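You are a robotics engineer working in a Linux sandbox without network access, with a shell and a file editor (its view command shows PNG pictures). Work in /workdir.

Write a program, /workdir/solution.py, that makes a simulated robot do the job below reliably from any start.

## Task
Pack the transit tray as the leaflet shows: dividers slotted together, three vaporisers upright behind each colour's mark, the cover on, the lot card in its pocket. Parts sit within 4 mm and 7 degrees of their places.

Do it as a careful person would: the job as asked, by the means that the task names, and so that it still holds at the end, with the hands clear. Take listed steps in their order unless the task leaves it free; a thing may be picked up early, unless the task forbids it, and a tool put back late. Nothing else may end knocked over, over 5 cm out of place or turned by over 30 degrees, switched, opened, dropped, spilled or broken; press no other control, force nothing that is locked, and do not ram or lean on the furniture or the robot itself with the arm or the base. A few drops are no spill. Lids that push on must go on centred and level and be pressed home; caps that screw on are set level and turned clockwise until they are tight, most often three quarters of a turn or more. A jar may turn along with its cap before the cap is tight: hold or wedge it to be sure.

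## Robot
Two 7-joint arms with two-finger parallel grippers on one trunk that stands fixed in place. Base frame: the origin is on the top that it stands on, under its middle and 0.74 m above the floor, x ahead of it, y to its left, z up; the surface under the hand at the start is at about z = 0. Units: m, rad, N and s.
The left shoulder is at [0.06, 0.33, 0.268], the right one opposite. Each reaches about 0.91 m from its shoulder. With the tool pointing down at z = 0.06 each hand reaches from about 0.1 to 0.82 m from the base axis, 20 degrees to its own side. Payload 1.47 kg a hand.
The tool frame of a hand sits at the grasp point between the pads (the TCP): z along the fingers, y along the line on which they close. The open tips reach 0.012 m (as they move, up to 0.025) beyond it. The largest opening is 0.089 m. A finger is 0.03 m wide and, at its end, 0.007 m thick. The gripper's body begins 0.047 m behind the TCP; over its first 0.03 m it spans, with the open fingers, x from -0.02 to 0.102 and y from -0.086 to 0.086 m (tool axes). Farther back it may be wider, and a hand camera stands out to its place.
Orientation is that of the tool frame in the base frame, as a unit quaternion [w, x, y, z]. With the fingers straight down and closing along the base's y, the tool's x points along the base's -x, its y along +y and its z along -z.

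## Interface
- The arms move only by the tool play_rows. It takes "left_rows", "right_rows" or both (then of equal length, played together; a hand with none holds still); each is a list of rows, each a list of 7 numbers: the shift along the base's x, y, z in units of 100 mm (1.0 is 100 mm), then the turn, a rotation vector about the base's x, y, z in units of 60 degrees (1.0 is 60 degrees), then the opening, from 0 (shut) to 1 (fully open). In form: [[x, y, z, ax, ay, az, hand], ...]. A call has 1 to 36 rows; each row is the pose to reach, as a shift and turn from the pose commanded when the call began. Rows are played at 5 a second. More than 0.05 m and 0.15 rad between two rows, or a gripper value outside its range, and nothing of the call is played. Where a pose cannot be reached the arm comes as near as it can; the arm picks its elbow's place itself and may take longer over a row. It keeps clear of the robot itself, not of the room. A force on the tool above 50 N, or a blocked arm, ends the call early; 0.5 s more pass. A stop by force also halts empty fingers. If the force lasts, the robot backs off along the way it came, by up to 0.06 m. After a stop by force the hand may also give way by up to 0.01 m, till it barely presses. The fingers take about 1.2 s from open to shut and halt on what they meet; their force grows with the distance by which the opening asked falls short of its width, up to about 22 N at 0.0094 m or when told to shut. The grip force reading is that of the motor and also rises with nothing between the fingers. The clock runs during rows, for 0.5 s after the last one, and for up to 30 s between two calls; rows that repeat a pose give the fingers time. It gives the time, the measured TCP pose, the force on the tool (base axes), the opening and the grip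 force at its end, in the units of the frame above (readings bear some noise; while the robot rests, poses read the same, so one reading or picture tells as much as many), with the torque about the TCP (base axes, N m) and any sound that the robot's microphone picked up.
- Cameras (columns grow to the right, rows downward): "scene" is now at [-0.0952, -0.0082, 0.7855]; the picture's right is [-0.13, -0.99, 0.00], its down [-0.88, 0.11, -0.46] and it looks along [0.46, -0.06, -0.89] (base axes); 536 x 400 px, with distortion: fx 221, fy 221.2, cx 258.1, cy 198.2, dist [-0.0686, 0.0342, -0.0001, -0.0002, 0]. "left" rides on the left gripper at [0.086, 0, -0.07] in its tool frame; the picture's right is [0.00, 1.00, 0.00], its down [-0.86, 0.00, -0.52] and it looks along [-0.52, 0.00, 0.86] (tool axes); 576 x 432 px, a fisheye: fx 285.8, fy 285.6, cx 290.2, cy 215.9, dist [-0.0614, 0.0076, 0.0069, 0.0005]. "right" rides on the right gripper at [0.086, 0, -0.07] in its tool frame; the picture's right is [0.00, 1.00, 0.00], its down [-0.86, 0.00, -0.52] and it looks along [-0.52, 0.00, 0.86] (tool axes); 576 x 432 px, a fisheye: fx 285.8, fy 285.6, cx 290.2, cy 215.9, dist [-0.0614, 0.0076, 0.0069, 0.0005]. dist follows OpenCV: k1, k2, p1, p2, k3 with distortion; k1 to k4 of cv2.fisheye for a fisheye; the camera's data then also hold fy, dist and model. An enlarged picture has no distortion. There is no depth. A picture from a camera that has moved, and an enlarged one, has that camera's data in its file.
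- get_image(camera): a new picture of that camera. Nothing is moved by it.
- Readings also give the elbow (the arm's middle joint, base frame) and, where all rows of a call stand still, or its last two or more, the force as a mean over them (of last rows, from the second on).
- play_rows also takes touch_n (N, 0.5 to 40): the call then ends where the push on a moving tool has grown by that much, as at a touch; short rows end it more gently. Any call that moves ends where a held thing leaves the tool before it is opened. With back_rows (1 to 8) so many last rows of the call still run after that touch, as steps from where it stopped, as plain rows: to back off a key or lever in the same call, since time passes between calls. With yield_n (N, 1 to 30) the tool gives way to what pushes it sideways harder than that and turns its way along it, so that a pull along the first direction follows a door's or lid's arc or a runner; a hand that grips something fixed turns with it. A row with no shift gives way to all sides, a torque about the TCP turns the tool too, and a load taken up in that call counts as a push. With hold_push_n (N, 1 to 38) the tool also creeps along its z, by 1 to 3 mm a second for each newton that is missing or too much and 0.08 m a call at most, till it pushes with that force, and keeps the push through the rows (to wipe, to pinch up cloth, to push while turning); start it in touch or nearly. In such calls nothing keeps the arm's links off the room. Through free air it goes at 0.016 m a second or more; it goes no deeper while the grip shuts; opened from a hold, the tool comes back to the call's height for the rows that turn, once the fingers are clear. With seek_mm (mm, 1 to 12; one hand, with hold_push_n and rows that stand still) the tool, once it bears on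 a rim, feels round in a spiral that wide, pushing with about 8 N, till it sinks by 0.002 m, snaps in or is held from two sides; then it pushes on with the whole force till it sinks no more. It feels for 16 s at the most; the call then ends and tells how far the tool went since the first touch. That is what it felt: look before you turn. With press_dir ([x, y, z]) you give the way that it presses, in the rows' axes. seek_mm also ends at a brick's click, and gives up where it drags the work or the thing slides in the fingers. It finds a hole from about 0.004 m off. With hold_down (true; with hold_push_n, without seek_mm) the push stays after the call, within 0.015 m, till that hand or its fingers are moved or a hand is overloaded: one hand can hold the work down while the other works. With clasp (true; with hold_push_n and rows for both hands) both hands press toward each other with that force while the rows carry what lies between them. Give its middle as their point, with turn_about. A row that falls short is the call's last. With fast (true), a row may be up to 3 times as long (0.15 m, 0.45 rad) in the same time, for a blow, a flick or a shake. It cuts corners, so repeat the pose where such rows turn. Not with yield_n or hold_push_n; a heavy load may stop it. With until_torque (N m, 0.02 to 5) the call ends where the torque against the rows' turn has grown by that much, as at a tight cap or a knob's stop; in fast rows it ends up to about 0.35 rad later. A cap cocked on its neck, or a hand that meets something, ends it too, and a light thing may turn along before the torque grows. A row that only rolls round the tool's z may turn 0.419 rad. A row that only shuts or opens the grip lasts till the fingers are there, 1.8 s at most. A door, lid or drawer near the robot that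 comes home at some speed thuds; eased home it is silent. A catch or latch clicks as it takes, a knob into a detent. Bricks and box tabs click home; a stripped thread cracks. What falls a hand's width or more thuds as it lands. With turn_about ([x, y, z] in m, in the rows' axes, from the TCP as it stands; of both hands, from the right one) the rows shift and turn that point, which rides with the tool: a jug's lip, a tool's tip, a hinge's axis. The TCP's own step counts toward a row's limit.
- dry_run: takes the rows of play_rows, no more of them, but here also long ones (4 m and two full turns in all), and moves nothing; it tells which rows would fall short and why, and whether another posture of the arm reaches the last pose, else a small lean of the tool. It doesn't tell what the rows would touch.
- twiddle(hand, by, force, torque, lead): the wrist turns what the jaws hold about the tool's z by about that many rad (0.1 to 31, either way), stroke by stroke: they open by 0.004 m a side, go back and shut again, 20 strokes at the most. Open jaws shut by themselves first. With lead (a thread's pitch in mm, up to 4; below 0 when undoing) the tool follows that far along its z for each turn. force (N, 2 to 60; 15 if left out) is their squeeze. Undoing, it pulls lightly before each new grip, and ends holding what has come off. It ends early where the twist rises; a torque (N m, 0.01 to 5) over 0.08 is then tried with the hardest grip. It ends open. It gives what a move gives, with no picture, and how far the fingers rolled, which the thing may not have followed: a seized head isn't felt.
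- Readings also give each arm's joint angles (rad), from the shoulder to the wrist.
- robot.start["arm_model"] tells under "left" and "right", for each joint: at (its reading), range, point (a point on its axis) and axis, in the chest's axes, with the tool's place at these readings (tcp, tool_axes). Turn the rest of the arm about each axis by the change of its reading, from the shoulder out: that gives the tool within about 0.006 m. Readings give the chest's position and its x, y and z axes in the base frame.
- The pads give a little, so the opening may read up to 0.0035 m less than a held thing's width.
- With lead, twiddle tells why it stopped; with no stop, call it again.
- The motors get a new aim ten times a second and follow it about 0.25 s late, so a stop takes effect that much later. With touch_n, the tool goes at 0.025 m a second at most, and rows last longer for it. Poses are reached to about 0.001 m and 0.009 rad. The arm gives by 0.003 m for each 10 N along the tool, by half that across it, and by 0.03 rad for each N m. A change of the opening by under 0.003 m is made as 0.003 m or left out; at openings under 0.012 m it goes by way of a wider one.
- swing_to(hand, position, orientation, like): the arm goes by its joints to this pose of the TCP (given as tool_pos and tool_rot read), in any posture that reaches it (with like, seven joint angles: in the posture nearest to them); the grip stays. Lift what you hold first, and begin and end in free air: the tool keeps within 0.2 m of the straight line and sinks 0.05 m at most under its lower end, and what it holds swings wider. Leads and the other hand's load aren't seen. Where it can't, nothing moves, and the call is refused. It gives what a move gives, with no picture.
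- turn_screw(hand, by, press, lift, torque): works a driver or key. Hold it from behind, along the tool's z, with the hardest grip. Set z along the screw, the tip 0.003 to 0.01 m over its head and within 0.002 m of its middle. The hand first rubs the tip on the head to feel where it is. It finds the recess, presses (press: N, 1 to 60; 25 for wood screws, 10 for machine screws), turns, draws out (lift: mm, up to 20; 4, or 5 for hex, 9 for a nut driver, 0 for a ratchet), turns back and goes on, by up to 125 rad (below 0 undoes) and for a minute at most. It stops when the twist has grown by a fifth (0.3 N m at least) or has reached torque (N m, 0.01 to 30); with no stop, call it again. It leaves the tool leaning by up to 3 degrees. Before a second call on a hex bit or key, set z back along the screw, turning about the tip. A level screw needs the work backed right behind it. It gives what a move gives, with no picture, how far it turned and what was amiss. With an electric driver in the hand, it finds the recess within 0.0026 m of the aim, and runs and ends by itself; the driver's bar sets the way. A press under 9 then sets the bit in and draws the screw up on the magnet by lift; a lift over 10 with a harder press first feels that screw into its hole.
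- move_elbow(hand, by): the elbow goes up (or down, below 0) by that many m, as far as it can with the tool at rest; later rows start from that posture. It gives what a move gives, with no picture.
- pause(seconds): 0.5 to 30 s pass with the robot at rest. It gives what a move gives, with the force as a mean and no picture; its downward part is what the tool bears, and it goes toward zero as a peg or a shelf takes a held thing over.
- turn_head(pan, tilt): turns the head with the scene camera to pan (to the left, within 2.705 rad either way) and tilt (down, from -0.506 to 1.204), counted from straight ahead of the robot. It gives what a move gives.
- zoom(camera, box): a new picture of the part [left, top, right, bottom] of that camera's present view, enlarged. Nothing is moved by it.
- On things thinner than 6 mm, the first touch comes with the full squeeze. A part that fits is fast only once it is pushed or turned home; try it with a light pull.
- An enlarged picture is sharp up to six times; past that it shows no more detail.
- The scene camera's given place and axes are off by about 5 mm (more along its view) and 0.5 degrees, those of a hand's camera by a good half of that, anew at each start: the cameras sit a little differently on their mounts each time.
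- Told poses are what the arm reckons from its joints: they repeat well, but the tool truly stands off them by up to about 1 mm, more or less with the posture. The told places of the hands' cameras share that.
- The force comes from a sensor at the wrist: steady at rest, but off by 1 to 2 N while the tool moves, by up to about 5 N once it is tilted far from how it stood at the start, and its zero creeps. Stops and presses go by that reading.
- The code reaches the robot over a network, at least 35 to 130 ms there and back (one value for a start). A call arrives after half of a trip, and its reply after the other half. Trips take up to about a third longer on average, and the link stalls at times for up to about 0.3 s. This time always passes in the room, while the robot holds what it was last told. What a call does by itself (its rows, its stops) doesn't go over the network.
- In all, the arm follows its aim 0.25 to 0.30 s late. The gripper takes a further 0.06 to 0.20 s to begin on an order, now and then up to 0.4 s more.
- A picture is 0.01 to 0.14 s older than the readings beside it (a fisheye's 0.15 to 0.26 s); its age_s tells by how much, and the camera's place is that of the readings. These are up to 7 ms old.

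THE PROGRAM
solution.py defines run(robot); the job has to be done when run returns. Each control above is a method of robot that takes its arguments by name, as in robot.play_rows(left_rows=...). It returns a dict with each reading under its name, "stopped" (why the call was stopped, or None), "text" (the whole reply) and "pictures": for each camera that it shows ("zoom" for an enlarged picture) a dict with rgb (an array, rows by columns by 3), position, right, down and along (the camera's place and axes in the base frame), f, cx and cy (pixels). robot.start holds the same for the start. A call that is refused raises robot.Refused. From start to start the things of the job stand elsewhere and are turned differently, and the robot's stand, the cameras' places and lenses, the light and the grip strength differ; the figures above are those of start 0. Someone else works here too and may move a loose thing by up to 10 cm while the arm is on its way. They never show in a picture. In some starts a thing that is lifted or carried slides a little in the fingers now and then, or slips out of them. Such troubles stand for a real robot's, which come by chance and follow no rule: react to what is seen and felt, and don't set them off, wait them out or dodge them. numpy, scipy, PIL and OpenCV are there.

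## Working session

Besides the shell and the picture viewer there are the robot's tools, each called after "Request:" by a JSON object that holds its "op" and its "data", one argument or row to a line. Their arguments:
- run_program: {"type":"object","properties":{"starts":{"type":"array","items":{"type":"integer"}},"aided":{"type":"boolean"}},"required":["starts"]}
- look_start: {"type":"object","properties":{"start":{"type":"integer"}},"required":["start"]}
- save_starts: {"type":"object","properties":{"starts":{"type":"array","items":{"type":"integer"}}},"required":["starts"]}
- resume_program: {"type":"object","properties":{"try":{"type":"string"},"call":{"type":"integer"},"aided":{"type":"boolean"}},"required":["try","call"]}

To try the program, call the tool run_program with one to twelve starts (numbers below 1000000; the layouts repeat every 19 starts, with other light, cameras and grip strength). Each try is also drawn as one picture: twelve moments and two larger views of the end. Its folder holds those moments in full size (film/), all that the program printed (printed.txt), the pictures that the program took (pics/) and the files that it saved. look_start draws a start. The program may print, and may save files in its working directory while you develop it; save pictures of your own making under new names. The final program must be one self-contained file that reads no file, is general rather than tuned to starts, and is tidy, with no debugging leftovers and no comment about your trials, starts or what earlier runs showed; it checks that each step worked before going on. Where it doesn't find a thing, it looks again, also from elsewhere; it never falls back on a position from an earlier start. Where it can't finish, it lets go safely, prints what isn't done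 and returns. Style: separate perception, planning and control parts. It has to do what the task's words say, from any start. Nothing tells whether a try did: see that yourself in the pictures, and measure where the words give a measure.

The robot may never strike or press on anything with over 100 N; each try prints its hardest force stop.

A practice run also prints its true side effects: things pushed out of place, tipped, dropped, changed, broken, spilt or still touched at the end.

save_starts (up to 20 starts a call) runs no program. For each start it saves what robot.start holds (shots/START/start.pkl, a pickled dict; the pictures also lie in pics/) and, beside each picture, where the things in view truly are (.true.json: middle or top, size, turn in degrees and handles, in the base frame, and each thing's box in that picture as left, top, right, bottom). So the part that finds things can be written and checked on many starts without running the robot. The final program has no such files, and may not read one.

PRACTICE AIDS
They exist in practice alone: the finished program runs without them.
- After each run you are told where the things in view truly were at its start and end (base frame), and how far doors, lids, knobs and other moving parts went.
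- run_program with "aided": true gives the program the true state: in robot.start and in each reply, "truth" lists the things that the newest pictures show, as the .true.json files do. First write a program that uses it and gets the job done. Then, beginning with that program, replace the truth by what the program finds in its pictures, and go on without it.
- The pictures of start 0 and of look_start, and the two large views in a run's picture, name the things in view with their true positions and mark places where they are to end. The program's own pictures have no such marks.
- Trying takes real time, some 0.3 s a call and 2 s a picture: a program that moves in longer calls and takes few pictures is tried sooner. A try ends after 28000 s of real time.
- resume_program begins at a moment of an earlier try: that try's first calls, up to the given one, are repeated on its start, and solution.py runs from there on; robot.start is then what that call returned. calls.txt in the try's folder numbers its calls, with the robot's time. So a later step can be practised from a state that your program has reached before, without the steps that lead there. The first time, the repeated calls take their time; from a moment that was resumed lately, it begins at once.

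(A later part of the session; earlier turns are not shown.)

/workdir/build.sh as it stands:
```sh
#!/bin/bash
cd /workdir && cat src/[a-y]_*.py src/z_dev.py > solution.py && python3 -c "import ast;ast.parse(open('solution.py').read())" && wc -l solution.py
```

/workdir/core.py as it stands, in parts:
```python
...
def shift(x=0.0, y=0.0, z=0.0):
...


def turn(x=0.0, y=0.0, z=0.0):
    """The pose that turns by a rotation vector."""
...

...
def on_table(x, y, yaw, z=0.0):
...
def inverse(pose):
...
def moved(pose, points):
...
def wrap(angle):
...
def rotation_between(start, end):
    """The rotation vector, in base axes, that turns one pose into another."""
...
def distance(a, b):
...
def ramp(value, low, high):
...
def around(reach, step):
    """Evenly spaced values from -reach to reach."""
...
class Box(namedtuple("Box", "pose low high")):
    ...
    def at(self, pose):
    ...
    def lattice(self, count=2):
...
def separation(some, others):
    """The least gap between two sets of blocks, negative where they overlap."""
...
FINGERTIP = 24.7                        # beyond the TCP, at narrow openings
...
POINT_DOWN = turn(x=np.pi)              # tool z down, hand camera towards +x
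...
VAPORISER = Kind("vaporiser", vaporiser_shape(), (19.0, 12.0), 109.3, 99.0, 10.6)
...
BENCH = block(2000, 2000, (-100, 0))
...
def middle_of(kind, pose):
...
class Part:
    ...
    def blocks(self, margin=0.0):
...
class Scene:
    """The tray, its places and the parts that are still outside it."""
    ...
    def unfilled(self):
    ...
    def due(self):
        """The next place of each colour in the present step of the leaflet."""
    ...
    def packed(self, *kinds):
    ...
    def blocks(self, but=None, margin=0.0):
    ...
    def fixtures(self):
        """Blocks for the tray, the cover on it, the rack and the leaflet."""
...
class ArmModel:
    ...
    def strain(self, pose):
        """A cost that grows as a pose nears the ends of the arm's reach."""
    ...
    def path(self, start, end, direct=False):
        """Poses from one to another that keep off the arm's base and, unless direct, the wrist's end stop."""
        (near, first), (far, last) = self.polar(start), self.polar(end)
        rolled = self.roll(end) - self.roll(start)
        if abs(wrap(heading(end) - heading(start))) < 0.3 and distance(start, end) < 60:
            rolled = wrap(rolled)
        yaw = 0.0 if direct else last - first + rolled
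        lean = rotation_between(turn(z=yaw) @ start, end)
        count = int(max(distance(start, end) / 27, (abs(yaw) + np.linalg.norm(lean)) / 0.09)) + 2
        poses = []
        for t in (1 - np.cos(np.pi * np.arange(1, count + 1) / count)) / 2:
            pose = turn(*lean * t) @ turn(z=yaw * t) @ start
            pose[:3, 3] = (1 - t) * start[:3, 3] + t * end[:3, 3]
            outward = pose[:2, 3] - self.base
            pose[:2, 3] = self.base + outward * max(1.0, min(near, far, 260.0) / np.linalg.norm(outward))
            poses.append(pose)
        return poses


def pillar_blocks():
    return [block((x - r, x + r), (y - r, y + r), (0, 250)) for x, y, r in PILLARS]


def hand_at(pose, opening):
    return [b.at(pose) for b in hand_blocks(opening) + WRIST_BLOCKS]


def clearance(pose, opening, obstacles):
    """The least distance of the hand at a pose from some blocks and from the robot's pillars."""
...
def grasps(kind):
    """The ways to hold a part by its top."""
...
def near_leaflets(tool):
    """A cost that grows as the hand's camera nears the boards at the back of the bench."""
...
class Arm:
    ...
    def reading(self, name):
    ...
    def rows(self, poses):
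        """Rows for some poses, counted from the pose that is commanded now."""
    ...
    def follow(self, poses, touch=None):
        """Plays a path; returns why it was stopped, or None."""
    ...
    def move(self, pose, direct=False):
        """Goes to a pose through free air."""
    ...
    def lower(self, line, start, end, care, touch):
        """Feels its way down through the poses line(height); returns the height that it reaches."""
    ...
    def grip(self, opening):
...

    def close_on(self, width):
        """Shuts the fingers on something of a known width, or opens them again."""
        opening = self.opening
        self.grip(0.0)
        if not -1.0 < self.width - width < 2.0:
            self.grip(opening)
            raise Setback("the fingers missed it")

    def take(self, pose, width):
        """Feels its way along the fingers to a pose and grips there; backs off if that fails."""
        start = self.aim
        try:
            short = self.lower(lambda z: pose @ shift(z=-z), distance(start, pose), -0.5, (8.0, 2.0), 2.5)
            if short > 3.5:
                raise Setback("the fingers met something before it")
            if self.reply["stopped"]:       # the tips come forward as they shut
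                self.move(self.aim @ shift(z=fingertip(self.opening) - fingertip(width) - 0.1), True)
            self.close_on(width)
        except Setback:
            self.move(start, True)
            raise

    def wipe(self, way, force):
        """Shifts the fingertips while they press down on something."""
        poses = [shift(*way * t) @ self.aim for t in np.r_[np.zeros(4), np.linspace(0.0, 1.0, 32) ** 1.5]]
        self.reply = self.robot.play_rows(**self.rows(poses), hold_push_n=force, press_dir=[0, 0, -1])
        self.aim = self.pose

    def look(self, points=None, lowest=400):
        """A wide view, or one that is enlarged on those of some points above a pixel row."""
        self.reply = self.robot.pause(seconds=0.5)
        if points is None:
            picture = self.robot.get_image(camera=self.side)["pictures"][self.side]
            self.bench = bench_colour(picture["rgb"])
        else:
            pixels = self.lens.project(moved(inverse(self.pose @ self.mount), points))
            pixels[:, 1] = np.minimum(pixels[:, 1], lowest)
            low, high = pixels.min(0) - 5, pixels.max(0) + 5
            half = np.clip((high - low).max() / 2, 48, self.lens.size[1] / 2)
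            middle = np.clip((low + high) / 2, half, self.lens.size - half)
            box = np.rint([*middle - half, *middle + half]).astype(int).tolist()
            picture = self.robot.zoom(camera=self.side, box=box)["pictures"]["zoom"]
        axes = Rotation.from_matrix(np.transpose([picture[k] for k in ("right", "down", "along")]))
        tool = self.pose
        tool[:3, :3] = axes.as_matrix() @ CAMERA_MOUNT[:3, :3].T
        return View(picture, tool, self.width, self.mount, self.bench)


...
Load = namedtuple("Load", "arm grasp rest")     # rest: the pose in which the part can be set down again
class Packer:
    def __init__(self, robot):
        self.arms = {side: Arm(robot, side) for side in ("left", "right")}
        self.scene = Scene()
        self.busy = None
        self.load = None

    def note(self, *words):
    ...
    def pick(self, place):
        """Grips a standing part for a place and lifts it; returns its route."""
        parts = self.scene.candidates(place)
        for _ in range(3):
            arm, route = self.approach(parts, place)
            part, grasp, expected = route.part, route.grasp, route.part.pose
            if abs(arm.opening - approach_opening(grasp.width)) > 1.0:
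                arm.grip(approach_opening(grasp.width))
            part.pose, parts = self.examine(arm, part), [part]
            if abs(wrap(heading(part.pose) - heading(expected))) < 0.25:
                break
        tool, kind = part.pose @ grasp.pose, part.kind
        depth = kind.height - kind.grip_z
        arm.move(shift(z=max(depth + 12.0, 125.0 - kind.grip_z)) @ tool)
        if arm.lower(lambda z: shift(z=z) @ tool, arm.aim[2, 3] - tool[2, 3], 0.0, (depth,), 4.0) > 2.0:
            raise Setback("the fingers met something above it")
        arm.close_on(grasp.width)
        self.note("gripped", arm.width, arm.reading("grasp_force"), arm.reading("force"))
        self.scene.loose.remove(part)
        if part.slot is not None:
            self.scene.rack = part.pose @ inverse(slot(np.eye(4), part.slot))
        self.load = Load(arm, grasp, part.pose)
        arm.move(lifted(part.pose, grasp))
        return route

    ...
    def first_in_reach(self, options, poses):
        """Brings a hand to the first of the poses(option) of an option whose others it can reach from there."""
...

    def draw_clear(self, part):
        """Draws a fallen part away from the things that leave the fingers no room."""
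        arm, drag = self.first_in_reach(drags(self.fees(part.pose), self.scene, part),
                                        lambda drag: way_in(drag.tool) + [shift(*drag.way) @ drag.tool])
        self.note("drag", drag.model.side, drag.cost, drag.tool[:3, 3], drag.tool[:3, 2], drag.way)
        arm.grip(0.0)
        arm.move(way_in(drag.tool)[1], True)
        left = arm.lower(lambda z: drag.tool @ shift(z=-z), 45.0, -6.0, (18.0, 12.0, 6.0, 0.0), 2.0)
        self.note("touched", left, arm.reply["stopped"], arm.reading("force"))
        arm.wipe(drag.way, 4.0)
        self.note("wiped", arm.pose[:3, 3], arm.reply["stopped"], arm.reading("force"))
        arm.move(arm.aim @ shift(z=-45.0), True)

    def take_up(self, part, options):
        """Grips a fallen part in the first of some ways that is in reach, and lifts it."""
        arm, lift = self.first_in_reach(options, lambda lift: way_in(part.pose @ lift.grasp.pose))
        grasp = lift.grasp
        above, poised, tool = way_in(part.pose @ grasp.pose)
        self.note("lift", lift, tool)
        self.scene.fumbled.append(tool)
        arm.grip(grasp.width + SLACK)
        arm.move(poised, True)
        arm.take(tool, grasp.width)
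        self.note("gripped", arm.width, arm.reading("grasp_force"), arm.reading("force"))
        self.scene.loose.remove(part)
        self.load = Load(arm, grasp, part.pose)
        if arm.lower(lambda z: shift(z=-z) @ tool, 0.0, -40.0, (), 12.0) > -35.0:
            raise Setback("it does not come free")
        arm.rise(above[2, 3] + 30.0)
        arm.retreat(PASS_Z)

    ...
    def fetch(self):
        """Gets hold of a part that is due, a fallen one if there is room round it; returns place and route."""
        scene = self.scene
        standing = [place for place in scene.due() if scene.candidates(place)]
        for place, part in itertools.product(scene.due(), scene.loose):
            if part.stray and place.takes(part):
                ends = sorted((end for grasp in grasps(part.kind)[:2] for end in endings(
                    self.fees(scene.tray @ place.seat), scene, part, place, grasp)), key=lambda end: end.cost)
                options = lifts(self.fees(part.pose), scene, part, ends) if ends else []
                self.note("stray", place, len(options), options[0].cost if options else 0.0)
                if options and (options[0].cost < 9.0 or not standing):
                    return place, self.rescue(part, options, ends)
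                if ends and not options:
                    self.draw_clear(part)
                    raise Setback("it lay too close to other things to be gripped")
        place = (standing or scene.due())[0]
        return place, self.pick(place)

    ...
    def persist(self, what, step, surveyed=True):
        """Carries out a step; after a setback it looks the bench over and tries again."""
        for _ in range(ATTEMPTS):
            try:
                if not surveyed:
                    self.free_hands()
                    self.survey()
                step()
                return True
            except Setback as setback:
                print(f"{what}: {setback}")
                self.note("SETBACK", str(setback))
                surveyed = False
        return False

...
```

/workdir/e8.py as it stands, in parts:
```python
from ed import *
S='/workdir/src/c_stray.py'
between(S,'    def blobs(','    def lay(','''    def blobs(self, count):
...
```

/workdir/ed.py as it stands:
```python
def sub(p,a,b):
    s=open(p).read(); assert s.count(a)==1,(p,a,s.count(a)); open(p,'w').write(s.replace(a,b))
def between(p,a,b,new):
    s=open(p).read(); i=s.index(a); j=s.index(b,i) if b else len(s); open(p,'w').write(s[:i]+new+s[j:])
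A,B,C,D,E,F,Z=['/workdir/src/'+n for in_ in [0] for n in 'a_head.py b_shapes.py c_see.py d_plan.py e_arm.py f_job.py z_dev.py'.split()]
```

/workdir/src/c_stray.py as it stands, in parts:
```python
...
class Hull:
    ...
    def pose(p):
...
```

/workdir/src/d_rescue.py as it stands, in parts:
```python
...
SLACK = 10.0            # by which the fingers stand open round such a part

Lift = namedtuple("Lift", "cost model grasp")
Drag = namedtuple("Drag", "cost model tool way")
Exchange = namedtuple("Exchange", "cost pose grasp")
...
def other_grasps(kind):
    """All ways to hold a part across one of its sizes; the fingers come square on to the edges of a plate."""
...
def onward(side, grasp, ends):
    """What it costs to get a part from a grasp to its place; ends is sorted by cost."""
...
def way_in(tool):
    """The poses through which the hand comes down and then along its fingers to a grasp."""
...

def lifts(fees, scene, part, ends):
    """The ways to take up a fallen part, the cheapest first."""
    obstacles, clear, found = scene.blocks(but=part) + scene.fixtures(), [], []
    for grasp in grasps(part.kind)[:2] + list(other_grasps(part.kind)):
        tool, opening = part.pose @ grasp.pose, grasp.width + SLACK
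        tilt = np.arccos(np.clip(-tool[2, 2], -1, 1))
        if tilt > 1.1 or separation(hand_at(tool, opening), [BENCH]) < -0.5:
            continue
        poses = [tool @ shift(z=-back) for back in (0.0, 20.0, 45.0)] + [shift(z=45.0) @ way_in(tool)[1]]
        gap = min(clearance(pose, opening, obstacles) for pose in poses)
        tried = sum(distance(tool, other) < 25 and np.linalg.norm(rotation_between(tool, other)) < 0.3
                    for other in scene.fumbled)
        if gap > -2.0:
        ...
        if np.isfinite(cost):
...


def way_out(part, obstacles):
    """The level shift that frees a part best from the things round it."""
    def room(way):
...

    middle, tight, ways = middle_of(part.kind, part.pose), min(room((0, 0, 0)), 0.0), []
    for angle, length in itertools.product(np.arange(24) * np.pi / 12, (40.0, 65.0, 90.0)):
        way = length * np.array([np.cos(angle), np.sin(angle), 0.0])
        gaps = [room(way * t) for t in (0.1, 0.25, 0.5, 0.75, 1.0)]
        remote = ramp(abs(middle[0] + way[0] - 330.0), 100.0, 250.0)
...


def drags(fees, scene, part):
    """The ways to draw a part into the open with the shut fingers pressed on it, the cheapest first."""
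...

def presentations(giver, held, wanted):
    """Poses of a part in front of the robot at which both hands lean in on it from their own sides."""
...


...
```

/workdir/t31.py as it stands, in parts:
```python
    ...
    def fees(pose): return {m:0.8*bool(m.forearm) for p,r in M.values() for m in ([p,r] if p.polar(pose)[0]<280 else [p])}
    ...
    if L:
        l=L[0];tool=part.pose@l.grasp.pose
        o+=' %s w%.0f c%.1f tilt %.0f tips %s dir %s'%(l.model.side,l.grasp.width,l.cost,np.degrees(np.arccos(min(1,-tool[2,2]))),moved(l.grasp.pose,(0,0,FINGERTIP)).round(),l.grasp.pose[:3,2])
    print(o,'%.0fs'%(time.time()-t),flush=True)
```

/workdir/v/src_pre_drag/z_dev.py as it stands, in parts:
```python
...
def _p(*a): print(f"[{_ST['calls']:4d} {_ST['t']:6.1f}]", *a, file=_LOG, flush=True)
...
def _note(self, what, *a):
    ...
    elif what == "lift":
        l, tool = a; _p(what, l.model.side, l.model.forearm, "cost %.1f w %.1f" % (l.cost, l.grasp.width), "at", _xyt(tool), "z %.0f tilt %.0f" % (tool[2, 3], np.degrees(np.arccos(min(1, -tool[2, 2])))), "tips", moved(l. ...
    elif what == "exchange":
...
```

View /workdir/v/m.jpg

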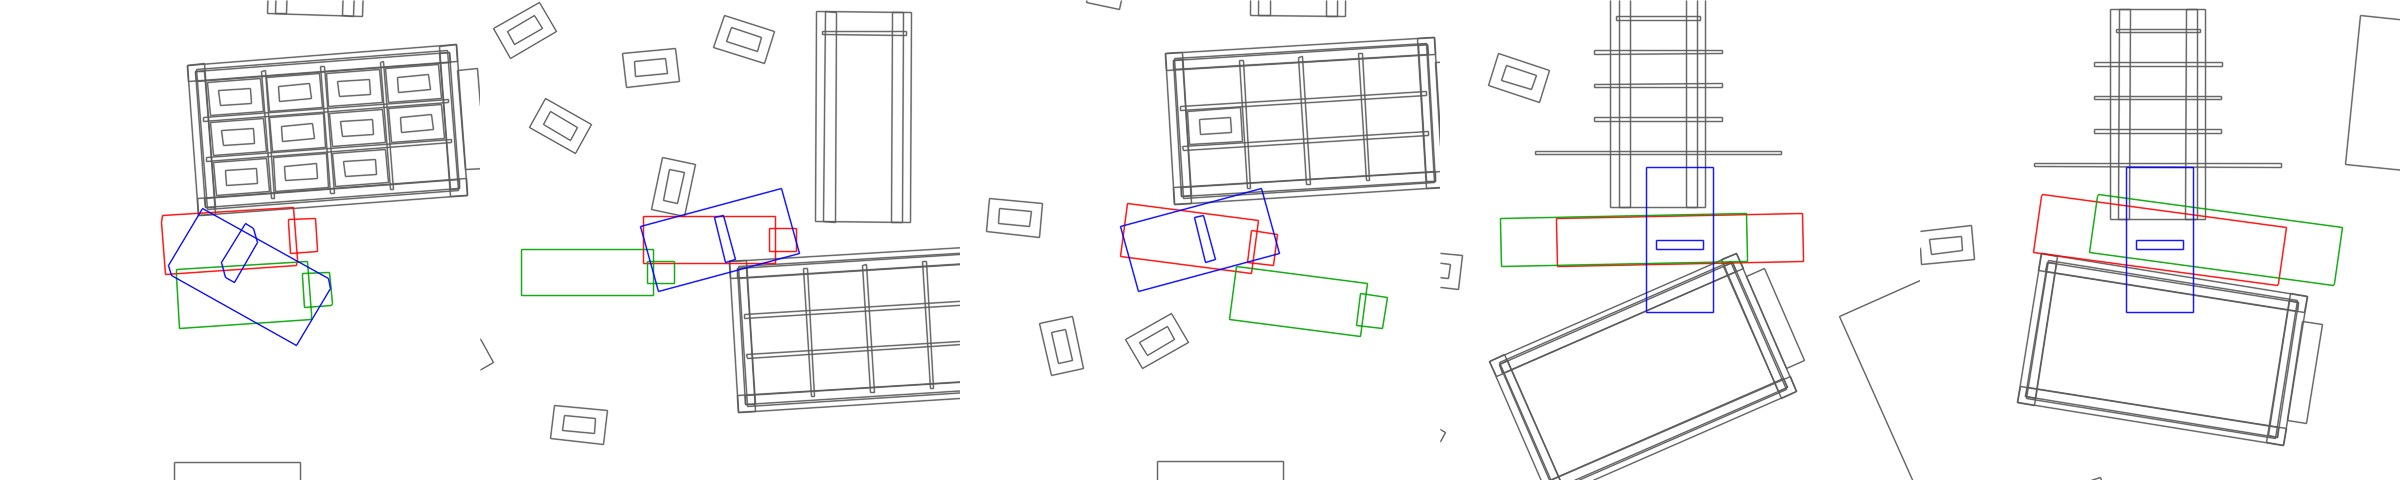

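```bash
cd /workdir && cat > e1.py <<'EOF'
from ed import *
S='/workdir/src/c_stray.py';R='/workdir/src/d_rescue.py'
sub(R,'''Lift = namedtuple("Lift", "cost model grasp")''','''Lift = namedtuple("Lift", "cost model grasp tool gape")     # gape: the opening at which the fingers meet the part''')
between(R,"def lifts(","def way_out(",'''def bites(part):
    """Grasps of a fallen part, each with a price, the tool's pose and the opening at which the fingers meet it.

    The fingers may come in steeper than a plate leans; they right it as they shut.
    """
    for grasp in grasps(part.kind)[:2]:
        yield grasp.cost, grasp, part.pose @ grasp.pose, grasp.width
    for grasp in other_grasps(part.kind):
        square = part.pose @ grasp.pose
        yield grasp.cost, grasp, square, grasp.width
        if grasp.width < 6.0 and abs(square[2, 1]) > 0.3:
            pads = shift(z=FINGERTIP - 8.0)
            for skew in (0.3, 0.45, 0.6):
                tool = square @ pads @ turn(x=skew * np.sign(square[2, 1])) @ inverse(pads)
                gape = grasp.width + 18.0 * np.tan(skew)
                if separation(hand_at(tool, gape + 2.0), part.blocks()) > 0:
                    yield grasp.cost + 5 * skew, grasp, tool, gape


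def lifts(fees, scene, part, ends):
    """The ways to take up a fallen part, the cheapest first."""
    obstacles, clear, found = scene.blocks(but=part) + scene.fixtures(), [], []
    for price, grasp, tool, gape in bites(part):
        tilt = np.arccos(np.clip(-tool[2, 2], -1, 1))
        if tilt > 1.1 or separation(hand_at(tool, gape + SLACK), [BENCH]) < -0.5:
            continue
        poses = [tool @ shift(z=-back) for back in (0.0, 20.0, 45.0)] + [shift(z=45.0) @ way_in(tool)[1]]
        gap = min(clearance(pose, gape + SLACK, obstacles) for pose in poses)
        tried = sum(distance(tool, other) < 25 and np.linalg.norm(rotation_between(tool, other)) < 0.3
                    for other in scene.fumbled)
        if gap > -2.0:
            price += 2 * tilt + 2 * ramp(gap, 10.0, 0.0) + 4 * ramp(gap, 0.5, -2.0) + 3 * tried + near_leaflets(tool)
            clear.append(Lift(price, None, grasp, tool, gape))
    for lift, (model, fee) in itertools.product(sorted(clear, key=lambda lift: lift.cost)[:60], fees.items()):
        cost = lift.cost + fee + max(map(model.strain, way_in(lift.tool)[::2]))
        if np.isfinite(cost):
            found.append(lift._replace(cost=cost + onward(model.side, lift.grasp, ends) - ends[0].cost, model=model))
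    return sorted(found, key=lambda lift: lift.cost)


''')
sub(R,"(40.0, 65.0, 90.0)","(40.0, 65.0, 90.0, 130.0)")
sub(R,"(0.1, 0.25, 0.5, 0.75, 1.0)]","(0.1, 0.2, 0.4, 0.6, 0.8, 1.0)]")
between(F,"        arm, lift = self.first_in_reach(","        self.note(\"gripped\", arm.width, arm.reading(\"grasp_force\"), arm.reading(\"force\"))\n        self.scene.loose.remove(part)\n        self.load = Load(arm, grasp, part.pose)\n        if arm.lower",'''        arm, lift = self.first_in_reach(options, lambda lift: way_in(lift.tool))
        grasp, (above, poised, tool) = lift.grasp, way_in(lift.tool)
        self.note("lift", lift, tool)
        self.scene.fumbled.append(tool)
        arm.grip(lift.gape + SLACK)
        arm.move(poised, True)
        arm.take(tool, grasp.width, lift.gape - grasp.width)
''')
sub(E,'''    def close_on(self, width):''','''    def close_on(self, width, askew=0.0):''')
sub(E,'''self.width - width < 2.0:''','''self.width - width < 2.0 + askew:''')
sub(E,'''    def take(self, pose, width):''','''    def take(self, pose, width, askew=0.0):''')
sub(E,'''            self.close_on(width)
''','''            self.close_on(width, askew)
''')
sub(Z,'''"cost %.1f w %.1f" % (l.cost, l.grasp.width), "at"''','''"cost %.1f w %.1f gape %.1f" % (l.cost, l.grasp.width, l.gape), "at"''')
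sub('t31.py',"tool=part.pose@l.grasp.pose","tool=l.tool");sub('t31.py',"' %s w%.0f c%.1f tilt %.0f tips %s dir %s'%(l.model.side,l.grasp.width,","' %s w%.0f g%.0f c%.1f tilt %.0f tips %s dir %s'%(l.model.side,l.grasp.width,l.gape,")
EOF
python3 e1.py; python3 t31.py; python3 t33.py 9 10
```

```text
 0 015_start38@573  teal vaporiser   [204.  -2.  13.] up [0.18 0.98 0.03] n=0 0s
 1 016_start75@563  white vaporiser  [430.  45.  11.] up [0.04 1.   0.03] n=80 left w38 g38 c2.4 tilt 3 tips [ 0. -8. 14.] dir [ 0. -1.  0.] 1s
 2 010_start20@160  long divider     [369. -67.  36.] up [-0.02  0.57  0.82] n=106 right w3 g3 c7.7 tilt 35 tips [-74.   0.  25.] dir [ 0.  0. -1.] 4s
 3 010_start26@121  long divider     [273. -42.  45.] up [-0.    0.92  0.39] n=98 left w46 g46 c3.5 tilt 23 tips [-45.  -8.  23.] dir [-0. -1.  0.] 3s
 4 010_start36@198  short divider    [ 376. -278.   22.] up [ 0.12  0.99 -0.01] n=8 right w46 g46 c7.7 tilt 7 tips [-39.  -3.  23.] dir [-0. -1.  0.] 1s
 5 021_start0@147   long divider     [352. -63.  23.] up [-0.  0.  1.] n=120 left w3 g3 c7.5 tilt 0 tips [-74.   0.  25.] dir [ 0.  0. -1.] 3s
 6 021_start0@331   short divider    [383. -77.  20.] up [ 0.  1. -0.] n=16 left w46 g46 c4.7 tilt 0 tips [39. -3. 23.] dir [-0. -1.  0.] 1s
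 7 021_start0@527   pink vaporiser   [350.  46.  19.] up [ 0.96 -0.27 -0.  ] n=0 1s
 8 021_start0@618   pink vaporiser   [203.  14.  12.] up [ 0.  1. -0.] n=0 1s
 9 021_start14@133  long divider     [ 335. -306.   16.] up [ 0.   -0.7   0.71] n=51 left w3 g15 c9.7 tilt 10 tips [57.  0. 25.] dir [ 0.  0. -1.] 3s
10 021_start9@147   long divider     [303. -72.  13.] up [ 0.01 -0.87 -0.48] n=0 2s
9 73 1s right 0.0 [ 335.04 -305.8    43.02] [ 0. -0. -1.] [ 0. 40.  0.]
   then 76 9.650654042827231
10 38 1s right 1.6 [302.81 -72.16  39.49] [ 0. -0. -1.] [ -0. -40.   0.]
   then 0 
```

```bash
cd /workdir && cat > e1.py <<'EOF'
from ed import *
R='/workdir/src/d_rescue.py'
between(R,"def way_out(","def drags(",'''def way_out(part, obstacles):
    """The level shift that grazes least and leaves the most room round the part, above all round one end."""
    def room(way):
        return separation([b.at(shift(*way)) for b in part.blocks()], obstacles)

    kind, middle = part.kind, middle_of(part.kind, part.pose)
    along = part.pose[:3, 2] * (kind.height / 2 - 15) if kind is VAPORISER else part.pose[:3, 0] * (kind.half[0] - 15)
    tight, ways = min(room((0, 0, 0)), 0.0), []
    for angle, length in itertools.product(np.arange(24) * np.pi / 12, (40.0, 65.0, 90.0, 130.0)):
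        way = turn(z=angle + np.arctan2(along[1], along[0]))[:3, 0] * length
        gaps = [room(way * t) for t in (0.1, 0.2, 0.4, 0.6, 0.8, 1.0)]
        free_end = np.min([b.gap(middle + way + np.outer((-1, 1), along)) for b in obstacles], 0).max()
        remote = ramp(abs(middle[0] + way[0] - 330.0), 100.0, 250.0)
        ways.append((min(*gaps, tight) + 0.2 * min(gaps[-1], 25.0) + 0.15 * min(free_end, 70.0)
                     - length / 30 - 5 * remote, way))
    return max(ways, key=lambda choice: choice[0])[1]


''')
EOF
python3 e1.py; python3 t33.py 0 7 8 9 10
```

```text
0 52 1s left 1.8 [200.8    3.4   49.98] [ 0.  0. -1.] [-36.12  54.04   0.  ]
   then 55 2.674377623068786
7 22 1s left 2.3 [350.2   46.46  63.35] [ 0. -0. -1.] [ -0.07 130.     0.  ]
   then 57 2.8414187885735047
8 66 2s left 0.0 [202.88  14.32  48.7 ] [-0. -0. -1.] [-24.72 -60.12   0.  ]
   then 82 2.5729125641729653
9 4 1s right 2.2 [ 335.04 -305.8    43.02] [-0. -0. -1.] [  0.92 -39.99   0.  ]
   then 24 11.50724397517767
10 73 1s left 0.8 [302.81 -72.16  39.49] [ 0. -0. -1.] [ -17.17 -128.86    0.  ]
   then 0 
```

```bash
cd /workdir && cat > h6.py <<'EOF'
MORE = 2
def RESUME_HOOK(P):
    n = len(P.scene.packed()); surveyed = False
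    while len(P.scene.packed()) < n + MORE and P.scene.unfilled():
        if not P.persist(P.scene.due()[0], P.transfer, surveyed): print("not done:", P.scene.due()[0]); return
        surveyed = True
    print("packed", len(P.scene.packed()))
EOF
tail -25 runs/021_start0/log.txt | cut -c1-200; python3 resume.py 021_start0 618 h6.py
```

```text
[ 558  943.8] examine pink vaporiser [120.  176.1  66.2] moved [-1.3 -1.4  6. ] q 0.95
[ 561  949.7] gripped 10.8 21.6 [-0.6 -0.5  0.2]
[ 565  957.6] SOUND ['heard: thud']
[ 566  958.4] DROPPED pink vaporiser at [185.9 101.  155.1]
[ 566  958.4] SETBACK practice drop
[ 594  991.5] survey 8 tray [288.1 -60.4 -86.5] l(498,-57) c(280,-282) p(425,-446) o(432,160) o(127,113) o(131,45) w(493,29) w(473,95) w(219,147) t(388,80) t(175,256) t(264,231)
[ 618 1043.3] seek pink vaporiser 4 mid [202.9  14.3  12.1] z [-0.13, -0.99, -0.01] from guess 2 mm 22 deg q 0.75 ('TRUE', [0.1, -0.3, -0.1], 'tilt', 90, 'vs 90')
[ 618 1043.3] ===== pink vaporiser
[ 618 1043.3] stray pink vaporiser 0 0.0
[ 623 1054.5] route right 0.0 cost 0.1 w 10.6 grasp [ 425.  -446.2   95.8] tilt 0 
[ 626 1057.5] examine pink vaporiser [ 422.9 -449.5  -79. ] moved [-2.1 -3.3  5.2] q 0.46
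[ 626 1057.5] SETBACK it is not where it was
[ 654 1092.1] survey 8 tray [288.1 -60.4 -86.5] l(498,-57) c(280,-282) o(432,160) o(131,45) o(127,113) w(493,29) w(473,95) w(219,147) t(388,80) t(175,256) t(264,231)
[ 679 1145.8] seek pink vaporiser 4 mid [203.1  14.4  12.1] z [-0.13, -0.99, -0.01] from guess 2 mm 19 deg q 0.73 ('TRUE', [-0.1, -0.4, -0.1], 'tilt', 90, 'vs 90')
[ 704 1183.7] seek pink vaporiser 4 mid [350.2  46.5  18.8] z [0.0, -1.0, 0.0] from guess 4 mm 16 deg q 0.79 ('TRUE', [0.8, -0.5, 0.2], 'tilt', 90, 'vs 90')
[ 704 1183.7] ===== pink vaporiser
[ 704 1183.7] stray pink vaporiser 0 0.0
[ 704 1183.7] stray pink vaporiser 0 0.0
[ 709 1199.3] route right 0.0 cost 0.2 w 10.6 grasp [431.7 160.4  60.2] tilt 0 
[ 712 1202.3] examine orange vaporiser [430.9 159.1  60.2] moved [-0.8 -1.3  0.1] q 0.96
[ 715 1208.2] gripped 10.8 21.9 [ 0.3 -0.3  0.3]
[ 719 1214.2] sight hold [-0.  -0.3  0.1  0.  -0.  -0. ] q 0.95 tray [-0.5 -0.8  0.3] q 0.79
[ 721 1224.8]   lowered  at [ 0.4  0.4  0.2  0.2 -0.  -0.2] F [-1.1  0.7  4.1] T [12.5  7.2  0. ] w 10.8
[ 725 1228.8] confirm [-0.5 -0.6  0.1] q 0.91
[ 726 1231.5] end; real 2145 s
2360 solution.py
resume at call 618
```

Request:
{"op": "resume_program", "data": {
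  "try": "021_start0",
  "call": 618,
  "aided": true
}}

```text
start 0: the program ran to its end; ended at 1721 s after 364 calls; force stops 0; side effects: none; picture: runs/022_start0/film.png
truly, at the start (base frame, m): transit tray middle [0.286, -0.068, 0.019], turned -86.0 degrees; long divider middle [0.379, -0.056, 0.027], turned -91.0 degrees; long divider middle [0.403, -0.057, 0.027], turned -91.0 degrees; short divider middle [0.427, -0.057, 0.027], turned -91.0 degrees; short divider middle [0.451, -0.057, 0.027], turned -91.0 degrees; short divider middle [0.475, -0.057, 0.027], turned -91.0 degrees; lot card middle [0.499, -0.058, 0.03], turned -91.0 degrees; pink vaporiser middle [0.5, 0.184, 0.055], turned -63.0 degrees; pink vaporiser middle [0.354, 0.175, 0.055], turned -67.0 degrees; pink vaporiser middle [0.12, 0.176, 0.055], turned -114.0 degrees; orange vaporiser middle [0.431, 0.159, 0.055], turned -120.0 degrees; orange vaporiser middle [0.13, 0.044, 0.055], turned -59.0 degrees; orange vaporiser middle [0.127, 0.111, 0.055], turned 14.0 degrees; white vaporiser middle [0.217, 0.146, 0.055], turned -90.0 degrees; white vaporiser middle [0.492, 0.028, 0.055], turned -108.0 degrees; white vaporiser middle [0.473, 0.094, 0.055], turned -88.0 degrees
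truly, at the end (base frame, m): transit tray middle [0.288, -0.067, 0.019], turned -86.0 degrees; long divider middle [0.302, -0.059, 0.027], turned 94.0 degrees; long divider middle [0.273, -0.061, 0.027], turned -86.0 degrees; short divider middle [0.287, -0.06, 0.027], turned -176.0 degrees; short divider middle [0.285, -0.018, 0.027], turned 4.0 degrees; short divider middle [0.29, -0.103, 0.027], turned 4.0 degrees; lot card middle [0.498, -0.058, 0.03], turned -90.0 degrees; pink vaporiser middle [0.284, 0.003, 0.059], turned 94.0 degrees; pink vaporiser middle [0.351, 0.046, 0.019], turned 0.0 degrees; pink vaporiser middle [0.201, 0.014, 0.012], turned 177.0 degrees; orange vaporiser middle [0.431, 0.159, 0.055], turned -120.0 degrees; orange vaporiser middle [0.13, 0.044, 0.055], turned -59.0 degrees; orange vaporiser middle [0.127, 0.111, 0.055], turned 14.0 degrees; white vaporiser middle [0.217, 0.146, 0.055], turned -90.0 degrees; white vaporiser middle [0.492, 0.028, 0.055], turned -108.0 degrees; white vaporiser middle [0.473, 0.094, 0.055], turned -88.0 degrees
pink vaporiser: it lay too close to other things to be gripped
pink vaporiser: it lay too close to other things to be gripped
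pink vaporiser: it lay too close to other things to be gripped
pink vaporiser: it lay too close to other things to be gripped
Refused: row 14 steps farther than a row can; nothing moved
```

```bash
cd /workdir; cut -c1-230 runs/022_start0/log.txt | grep -v "^\s*$" | tail -60
```

```text
                 ~~~~~~~~~~~~~~~~~~~^
        hand=self.side, position=(pose[:3, 3] / 1000).tolist(),
        ^^^^^^^^^^^^^^^^^^^^^^^^^^^^^^^^^^^^^^^^^^^^^^^^^^^^^^^
        orientation=np.roll(Rotation.from_matrix(pose[:3, :3]).as_quat(), 1).tolist(),
        ^^^^^^^^^^^^^^^^^^^^^^^^^^^^^^^^^^^^^^^^^^^^^^^^^^^^^^^^^^^^^^^^^^^^^^^^^^^^^^
        like=np.clip(like, *model.limits.T).tolist())
        ^^^^^^^^^^^^^^^^^^^^^^^^^^^^^^^^^^^^^^^^^^^^^
  File "solution.py", line 2313, in g
    try: o = f(**k)
             ~^^^^^
    return self._answer()
           ~~~~~~~~~~~~^^
Refused: it found no way there; nothing moved
During handling of the above exception, another exception occurred:
Traceback (most recent call last):
  File "solution.py", line 2355, in run
    if RESUME: _resume(_Spy(robot))
               ~~~~~~~^^^^^^^^^^^^^
  File "solution.py", line 2339, in _resume
    RESUME_HOOK(P)
    ~~~~~~~~~~~^^^
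  File "solution.py", line 2366, in RESUME_HOOK
    if not P.persist(P.scene.due()[0], P.transfer, surveyed): print("not done:", P.scene.due()[0]); return
           ~~~~~~~~~^^^^^^^^^^^^^^^^^^^^^^^^^^^^^^^^^^^^^^^^
  File "solution.py", line 2202, in persist
    self.survey()
    ~~~~~~~~~~~^^
  File "solution.py", line 1801, in survey
    self.seek(views, place)
    ~~~~~~~~~^^^^^^^^^^^^^^
  File "solution.py", line 1818, in seek
    close = self.look_round(self.use(arm.side), rounds[arm], points)
  File "solution.py", line 1806, in look_round
    return [arm.look(points) for choices in quarters if any(arm.travel(pose) for pose in choices)]
                                                        ~~~^^^^^^^^^^^^^^^^^^^^^^^^^^^^^^^^^^^^^^
  File "solution.py", line 1806, in <genexpr>
    return [arm.look(points) for choices in quarters if any(arm.travel(pose) for pose in choices)]
                                                            ~~~~~~~~~~^^^^^^
  File "solution.py", line 1669, in travel
    if not self.swing(model.overhead(pose, TRAVEL_Z), model):
           ~~~~~~~~~~^^^^^^^^^^^^^^^^^^^^^^^^^^^^^^^^^^^^^^^
  File "solution.py", line 1656, in swing
    self.follow(self.model.path(self.aim, pose))
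    ~~~~~~~~~~~^^^^^^^^^^^^^^^^^^^^^^^^^^^^^^^^^
  File "solution.py", line 1610, in follow
    self.reply = self.robot.play_rows(**self.rows(stretch), **options)
                 ~~~~~~~~~~~~~~~~~~~~^^^^^^^^^^^^^^^^^^^^^^^^^^^^^^^^^
  File "solution.py", line 2313, in g
    try: o = f(**k)
             ~^^^^^
Refused: row 14 steps farther than a row can; nothing moved
[ 980 1720.4] end; real 1099 s
```

```bash
cd /workdir && grep "^\[" runs/022_start0/log.txt | cut -c1-200 | grep -v "survey"
```

```text
[ 671 1132.4] seek pink vaporiser 4 mid [202.9  14.4  12.1] z [-0.13, -0.99, -0.0] from guess 1 mm 11 deg q 0.73 ('TRUE', [0.1, -0.4, -0.1], 'tilt', 90, 'vs 90')
[ 671 1132.4] ===== pink vaporiser
[ 671 1132.4] stray pink vaporiser 0 0.0
[ 676 1147.2] drag right 0.0 [202.9  14.4  48.7] [-0. -0. -1.] [-34.2 -83.3   0. ]
[ 679 1157.2] touched -0.7 stopped in row 23 (right hand): the force on the tool changed by as much as was asked; the commanded pose now lies on the row's line, as far along as the tool got [ 0.3 -0.5
[ 680 1165.0] wiped [169.1 -68.6  31.9] None [ 0.4 -0.3 -0.3]
[ 681 1166.3] SETBACK it lay too close to other things to be gripped
[ 735 1260.9] seek pink vaporiser 4 mid [202.2  14.6  12. ] z [-0.11, -0.99, -0.0] from guess 1 mm 10 deg q 0.74 ('TRUE', [0.8, -0.6, 0.0], 'tilt', 90, 'vs 90')
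[ 760 1297.4] seek pink vaporiser 4 mid [350.2  46.4  18.8] z [0.0, -1.0, 0.0] from guess 2 mm 6 deg q 0.79 ('TRUE', [0.8, -0.4, 0.2], 'tilt', 90, 'vs 90')
[ 760 1297.4] ===== pink vaporiser
[ 760 1297.4] stray pink vaporiser 0 0.0
[ 765 1311.5] drag right 0.0 [202.2  14.6  48.7] [-0. -0. -1.] [-32.4 -84.    0. ]
[ 768 1321.5] touched -0.7 stopped in row 22 (right hand): the force on the tool changed by as much as was asked; the commanded pose now lies on the row's line, as far along as the tool got [ 0.4 -0.7
[ 769 1329.3] wiped [169.8 -69.8  31.3] None [ 0.2 -0.2 -0.6]
[ 770 1330.5] SETBACK it lay too close to other things to be gripped
[ 824 1420.2] seek pink vaporiser 4 mid [201.7  14.7  12.1] z [-0.08, -1.0, -0.01] from guess 2 mm 9 deg q 0.74 ('TRUE', [0.3, -0.7, -0.1], 'tilt', 90, 'vs 90')
[ 849 1457.6] seek pink vaporiser 4 mid [350.2  46.6  19. ] z [0.0, -1.0, -0.0] from guess 2 mm 16 deg q 0.72 ('TRUE', [0.8, -0.6, 0.0], 'tilt', 90, 'vs 90')
[ 849 1457.6] ===== pink vaporiser
[ 849 1457.6] stray pink vaporiser 0 0.0
[ 854 1472.7] drag right 0.0 [201.7  14.7  48.7] [-0. -0. -1.] [-30.6 -84.7   0. ]
[ 857 1482.7] touched -0.7 stopped in row 23 (right hand): the force on the tool changed by as much as was asked; the commanded pose now lies on the row's line, as far along as the tool got [0.3 0.2 0
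[ 858 1490.6] wiped [171.4 -70.4  30.1] None [ 0.7  0.1 -0.4]
[ 859 1491.8] SETBACK it lay too close to other things to be gripped
[ 913 1583.2] seek pink vaporiser 4 mid [201.2  14.9  12.1] z [-0.07, -1.0, 0.0] from guess 2 mm 9 deg q 0.67 ('TRUE', [-0.2, -0.9, -0.1], 'tilt', 90, 'vs 90')
[ 938 1620.1] seek pink vaporiser 4 mid [350.2  46.5  18.9] z [0.0, -1.0, -0.0] from guess 1 mm 10 deg q 0.73 ('TRUE', [0.8, -0.5, 0.1], 'tilt', 90, 'vs 90')
[ 938 1620.1] ===== pink vaporiser
[ 938 1620.1] stray pink vaporiser 0 0.0
[ 943 1635.1] drag right 0.0 [201.2  14.9  48.7] [-0. -0. -1.] [-29.5 -85.    0. ]
[ 946 1645.1] touched -0.7 stopped in row 23 (right hand): the force on the tool changed by as much as was asked; the commanded pose now lies on the row's line, as far along as the tool got [ 0.  -0.3
[ 947 1653.0] wiped [171.7 -70.1  29.6] None [ 0.3  0.  -0.7]
[ 948 1654.2] SETBACK it lay too close to other things to be gripped
[ 979 1720.4] REFUSED swing_to it found no way there; nothing moved
[ 980 1720.4] REFUSED play_rows row 14 steps farther than a row can; nothing moved
[ 980 1720.4] Traceback (most recent call last):
[ 980 1720.4] end; real 1099 s
```

```bash
cd /workdir && cat > h7.py <<'EOF'
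def RESUME_HOOK(P):
    arm = P.arms["right"]; arm.opening = 0.0; robot = arm.robot
    def where():
        t = robot.get_image(camera="right")["truth"]; t = t.get("things") if isinstance(t, dict) else t
        return [(np.array(x["centre"]) * 1e3).round(0).tolist() for x in t if "pink vap" in x["name"] and x["centre"][0] < 0.25]
    start = arm.aim.copy(); way = np.array([-0.38, -0.925, 0.0])
    _p("start", start[:3, 3], arm.reading("force"), where())
    for depth in (0.7, 1.4, 2.1):
        arm.reply = robot.play_rows(**arm.rows([shift(z=-depth) @ start] * 3)); arm.aim = shift(z=-depth) @ start
        _p("press", depth, arm.pose[:3, 3], arm.reading("force"))
    low = arm.aim
    for d in (1, 2, 4, 7, 11, 16, 22):
        arm.reply = robot.play_rows(**arm.rows([shift(*way * d) @ low] * 3)); arm.aim = shift(*way * d) @ low
        _p("slide", d, arm.pose[:3, 3], arm.reading("force"), where() if d in (7, 22) else "")
    print(open("log.txt").read())
EOF
python3 resume.py 022_start0 679 h7.py
```

```text
2360 solution.py
resume at call 679
```

Request:
{"op": "resume_program", "data": {
  "try": "022_start0",
  "call": 679,
  "aided": true
}}

```text
start 0: the program ran to its end; ended at 1170 s after 13 calls; force stops 0; side effects: packed pink is still touched; picture: runs/023_start0/film.png
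truly, at the start (base frame, m): transit tray middle [0.286, -0.068, 0.019], turned -86.0 degrees; long divider middle [0.379, -0.056, 0.027], turned -91.0 degrees; long divider middle [0.403, -0.057, 0.027], turned -91.0 degrees; short divider middle [0.427, -0.057, 0.027], turned -91.0 degrees; short divider middle [0.451, -0.057, 0.027], turned -91.0 degrees; short divider middle [0.475, -0.057, 0.027], turned -91.0 degrees; lot card middle [0.499, -0.058, 0.03], turned -91.0 degrees; pink vaporiser middle [0.5, 0.184, 0.055], turned -63.0 degrees; pink vaporiser middle [0.354, 0.175, 0.055], turned -67.0 degrees; pink vaporiser middle [0.12, 0.176, 0.055], turned -114.0 degrees; orange vaporiser middle [0.431, 0.159, 0.055], turned -120.0 degrees; orange vaporiser middle [0.13, 0.044, 0.055], turned -59.0 degrees; orange vaporiser middle [0.127, 0.111, 0.055], turned 14.0 degrees; white vaporiser middle [0.217, 0.146, 0.055], turned -90.0 degrees; white vaporiser middle [0.492, 0.028, 0.055], turned -108.0 degrees; white vaporiser middle [0.473, 0.094, 0.055], turned -88.0 degrees
truly, at the end (base frame, m): transit tray middle [0.288, -0.067, 0.019], turned -86.0 degrees; long divider middle [0.302, -0.059, 0.027], turned 94.0 degrees; long divider middle [0.273, -0.061, 0.027], turned -86.0 degrees; short divider middle [0.287, -0.06, 0.027], turned -176.0 degrees; short divider middle [0.285, -0.018, 0.027], turned 4.0 degrees; short divider middle [0.29, -0.103, 0.027], turned 4.0 degrees; lot card middle [0.498, -0.058, 0.03], turned -90.0 degrees; pink vaporiser middle [0.284, 0.003, 0.059], turned 94.0 degrees; pink vaporiser middle [0.351, 0.046, 0.019], turned 0.0 degrees; pink vaporiser middle [0.203, 0.014, 0.012], turned 173.0 degrees; orange vaporiser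 middle [0.431, 0.159, 0.055], turned -120.0 degrees; orange vaporiser middle [0.13, 0.044, 0.055], turned -59.0 degrees; orange vaporiser middle [0.127, 0.111, 0.055], turned 14.0 degrees; white vaporiser middle [0.217, 0.146, 0.055], turned -90.0 degrees; white vaporiser middle [0.492, 0.028, 0.055], turned -108.0 degrees; white vaporiser middle [0.473, 0.094, 0.055], turned -88.0 degrees
[ 680    0.0] start [202.8  14.5  47.9] [ 0.2 -0.2  0.3] [[203.0, 14.0, 12.0]]
[ 681 1158.9] press 0.7 [202.8  14.6  47.9] [ 0.  -1.1  2.7]
[ 682 1160.1] press 1.4 [202.8  14.6  47.9] [-0.2 -0.9  2.8]
[ 683 1161.3] press 2.1 [202.8  14.6  47.9] [-0.7 -2.4  5.5]
[ 684 1162.5] slide 1 [202.8  14.5  47.9] [-0.5 -0.3  4.3] 
[ 685 1163.7] slide 2 [202.8  14.4  47.9] [-0.4  1.5  3.1] 
[ 686 1165.0] slide 4 [202.1  12.   48.1] [1.1 1.8 3.7] 
[ 688 1166.2] slide 7 [200.7   9.   48. ] [1.1 2.  3.9] [[203.0, 14.0, 12.0]]
[ 689 1167.5] slide 11 [199.5   5.4  48.1] [0.5 2.  3.8] 
[ 690 1168.8] slide 16 [197.4   0.7  47.9] [0.8 2.5 4.4] 
[ 692 1170.0] slide 22 [195.1  -5.5  48. ] [2.2 1.2 4.5] [[203.0, 14.0, 12.0]]
```

```bash
cd /workdir && cat > e1.py <<'EOF'
from ed import *
R='/workdir/src/d_rescue.py'
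sub(R,'Drag = namedtuple("Drag", "cost model tool way")','Push = namedtuple("Push", "cost model tool way")')
between(R,"def way_out(","def presentations(",'''def ways_out(part, obstacles):
    """Level shifts that don't jam a part, as a cost, the frame of the side to be pushed and the shift.

    The cost falls with the room that is left round the part, above all round one of its ends.
    """
    def room(way):
        return separation([b.at(shift(*way)) for b in part.blocks()], obstacles)

    kind, middle = part.kind, middle_of(part.kind, part.pose)
    along = part.pose[:3, 2] * (kind.height / 2 - 15) if kind is VAPORISER else part.pose[:3, 0] * (kind.half[0] - 15)
    corners, tight = np.vstack([b.lattice() for b in part.blocks()]), min(room((0, 0, 0)), 0.0)
    z = max(corners[:, 2].min(), 0.0) + min(0.4 * np.ptp(corners[:, 2]), 8.0)
    for quarter, drift, length in itertools.product(range(4), around(0.31, 0.15), (35.0, 50.0, 70.0, 95.0, 125.0)):
        side = on_table(*middle[:2], np.arctan2(along[1], along[0]) + quarter * np.pi / 2, z)
        way = (side @ turn(z=drift))[:3, 0] * length
        gaps = [room(way * t) for t in (0.1, 0.2, 0.4, 0.6, 0.8, 1.0)]
        free_end = np.min([b.gap(middle + way + np.outer((-1, 1), along)) for b in obstacles], 0).max()
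        remote = ramp(abs(middle[0] + way[0] - 330.0), 100.0, 250.0)
        if min(gaps) > tight - 3.0:
            cost = length / 30 + 5 * remote + 3 * abs(drift) - min(*gaps, tight) - 0.1 * min(gaps[-1], 25.0)
            yield cost - 0.15 * min(free_end, 70.0), side @ shift(moved(inverse(side), corners)[:, 0].min()), way


def pushes(fees, scene, part):
    """The ways to push a part into the open with the shut fingers, the cheapest first."""
    obstacles, clear, found = scene.blocks(but=part) + scene.fixtures(), [], []
    for (price, side, way), yaw, (aside, lean) in itertools.product(
            ways_out(part, obstacles + pillar_blocks()), np.arange(4) * np.pi / 2,
            ((0.0, 0.0), (6.0, 0.0), (-6.0, 0.0), (5.0, -0.3), (-5.0, 0.3))):
        behind = 12.0 + 8.0 * abs(np.cos(yaw))
        tool = side @ shift(-behind, aside) @ turn(x=lean) @ turn(z=yaw) @ shift(z=FINGERTIP) @ POINT_DOWN
        poses = [shift(*way * t) @ tool for t in (1.0, 0.67, 0.33, 0.0)] + way_in(tool)[:2]
        if separation(hand_at(tool, 0.0), [BENCH]) > -0.5 and all(
                clearance(pose, 0.0, obstacles) > 0.5 for pose in poses):
            gap = min(clearance(pose, 0.0, obstacles) for pose in poses)
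            clear.append(Push(price + 0.15 * abs(aside) + abs(lean) + 2 * ramp(gap, 8.0, 0.0), None, tool, way))
    for push, (model, fee) in itertools.product(sorted(clear, key=lambda push: push.cost)[:40], fees.items()):
        cost = push.cost + fee + max(model.strain(shift(*push.way * t) @ push.tool) for t in (0.0, 1.0))
        if np.isfinite(cost):
            found.append(push._replace(cost=cost, model=model))
    return sorted(found, key=lambda push: push.cost)


''')
between(E,"    def wipe(self","    def look(self","")
between(F,"    def draw_clear(self","    def take_up(self",'''    def push_clear(self, part):
        """Pushes a fallen part away from the things that leave the fingers no room."""
        arm, push = self.first_in_reach(pushes(self.fees(part.pose), self.scene, part),
                                        lambda push: way_in(push.tool) + [shift(*push.way) @ push.tool])
        self.note("push", push.model.side, push.cost, push.tool[:3, 3], push.tool[:3, 2], push.way)
        arm.grip(0.0)
        arm.move(way_in(push.tool)[1], True)
        if arm.lower(lambda z: push.tool @ shift(z=-z), 45.0, 0.0, (16.0, 8.0, 0.0), 2.5) < 3.0:
            start = shift(z=0.5 * bool(arm.reply["stopped"])) @ arm.aim
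            arm.follow([shift(*push.way * t) @ start for t in np.linspace(0.0, 1.0, 30)], 5.0)
        self.note("pushed", arm.pose[:3, 3], bool(arm.reply["stopped"]), arm.reading("force"))
        arm.move(shift(*-0.04 * push.way) @ arm.aim, True)
        arm.move(arm.aim @ shift(z=-45.0), True)

''')
sub(F,"self.draw_clear(part)","self.push_clear(part)")
between(D,"        count = int(max(distance(start, end) / 27","def pillar_blocks",'''        count = int(max(distance(start, end) / 27, (abs(yaw) + np.linalg.norm(lean)) / 0.09)) + 2
        keep_off = min(near, far, 260.0)
        straight = np.linspace(start[:2, 3], end[:2, 3], 50) - self.base
        if np.linalg.norm(straight, axis=1).min() < keep_off - 20.0:
            count += int(keep_off * abs(wrap(last - first)) / 27)
            round_base = True
        else:
            round_base = False
        poses = []
        for t in (1 - np.cos(np.pi * np.arange(1, count + 1) / count)) / 2:
            pose = turn(*lean * t) @ turn(z=yaw * t) @ start
            pose[:3, 3] = (1 - t) * start[:3, 3] + t * end[:3, 3]
            outward = pose[:2, 3] - self.base
            pose[:2, 3] = self.base + outward * max(1.0, keep_off / np.linalg.norm(outward))
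            poses.append(pose)
        return poses


''') if False else None
sub(D,'''        count = int(max(distance(start, end) / 27, (abs(yaw) + np.linalg.norm(lean)) / 0.09)) + 2
        poses = []
''','''        keep_off = min(near, far, 260.0)
        nearest = np.linalg.norm(np.linspace(start[:2, 3], end[:2, 3], 30) - self.base, axis=1).min()
        stretch = np.clip(keep_off / nearest, 1.0, 6.0)
        count = int(max(stretch * distance(start, end) / 27, (abs(yaw) + np.linalg.norm(lean)) / 0.09)) + 2
        poses = []
''')
sub(D,"max(1.0, min(near, far, 260.0) / np.linalg.norm(outward))","max(1.0, keep_off / np.linalg.norm(outward))")
sub(F,"            except Setback as setback:\n                print(f\"{what}","            except (Setback, self.refused) as setback:\n                print(f\"{what}")
sub(F,"        self.scene = Scene()\n","        self.refused = robot.Refused\n        self.scene = Scene()\n")
EOF
python3 e1.py; sed -i 's/drags(/pushes(/' t33.py; python3 t33.py 0 7 8 9 10
```

```text
0 80 8s left -4.7 [196.25 -69.09  31.6 ] [ 0.29  0.02 -0.96] [ -8.2  124.73   0.  ]
   then 35 3.5185087531000327
7 4 1s right 3.3 [337.86 113.13  31.6 ] [ 0.3   0.   -0.96] [  0.02 -35.     0.  ]
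   then 0 
8 80 5s left -4.4 [194.35 -51.78  32.7 ] [ 0.  0. -1.] [ 4.48 34.71  0.  ]
   then 6 3.9470273023226987
9 65 4s right -5.9 [ 337.32 -405.71   32.7 ] [ 0. -0. -1.] [ 4.44 34.72  0.  ]
   then 82 9.650654042827231
10 68 2s left -2.6 [ 289.59 -171.34   32.7 ] [ 0.  0. -1.] [ 4.62 34.69  0.  ]
   then 0 
```

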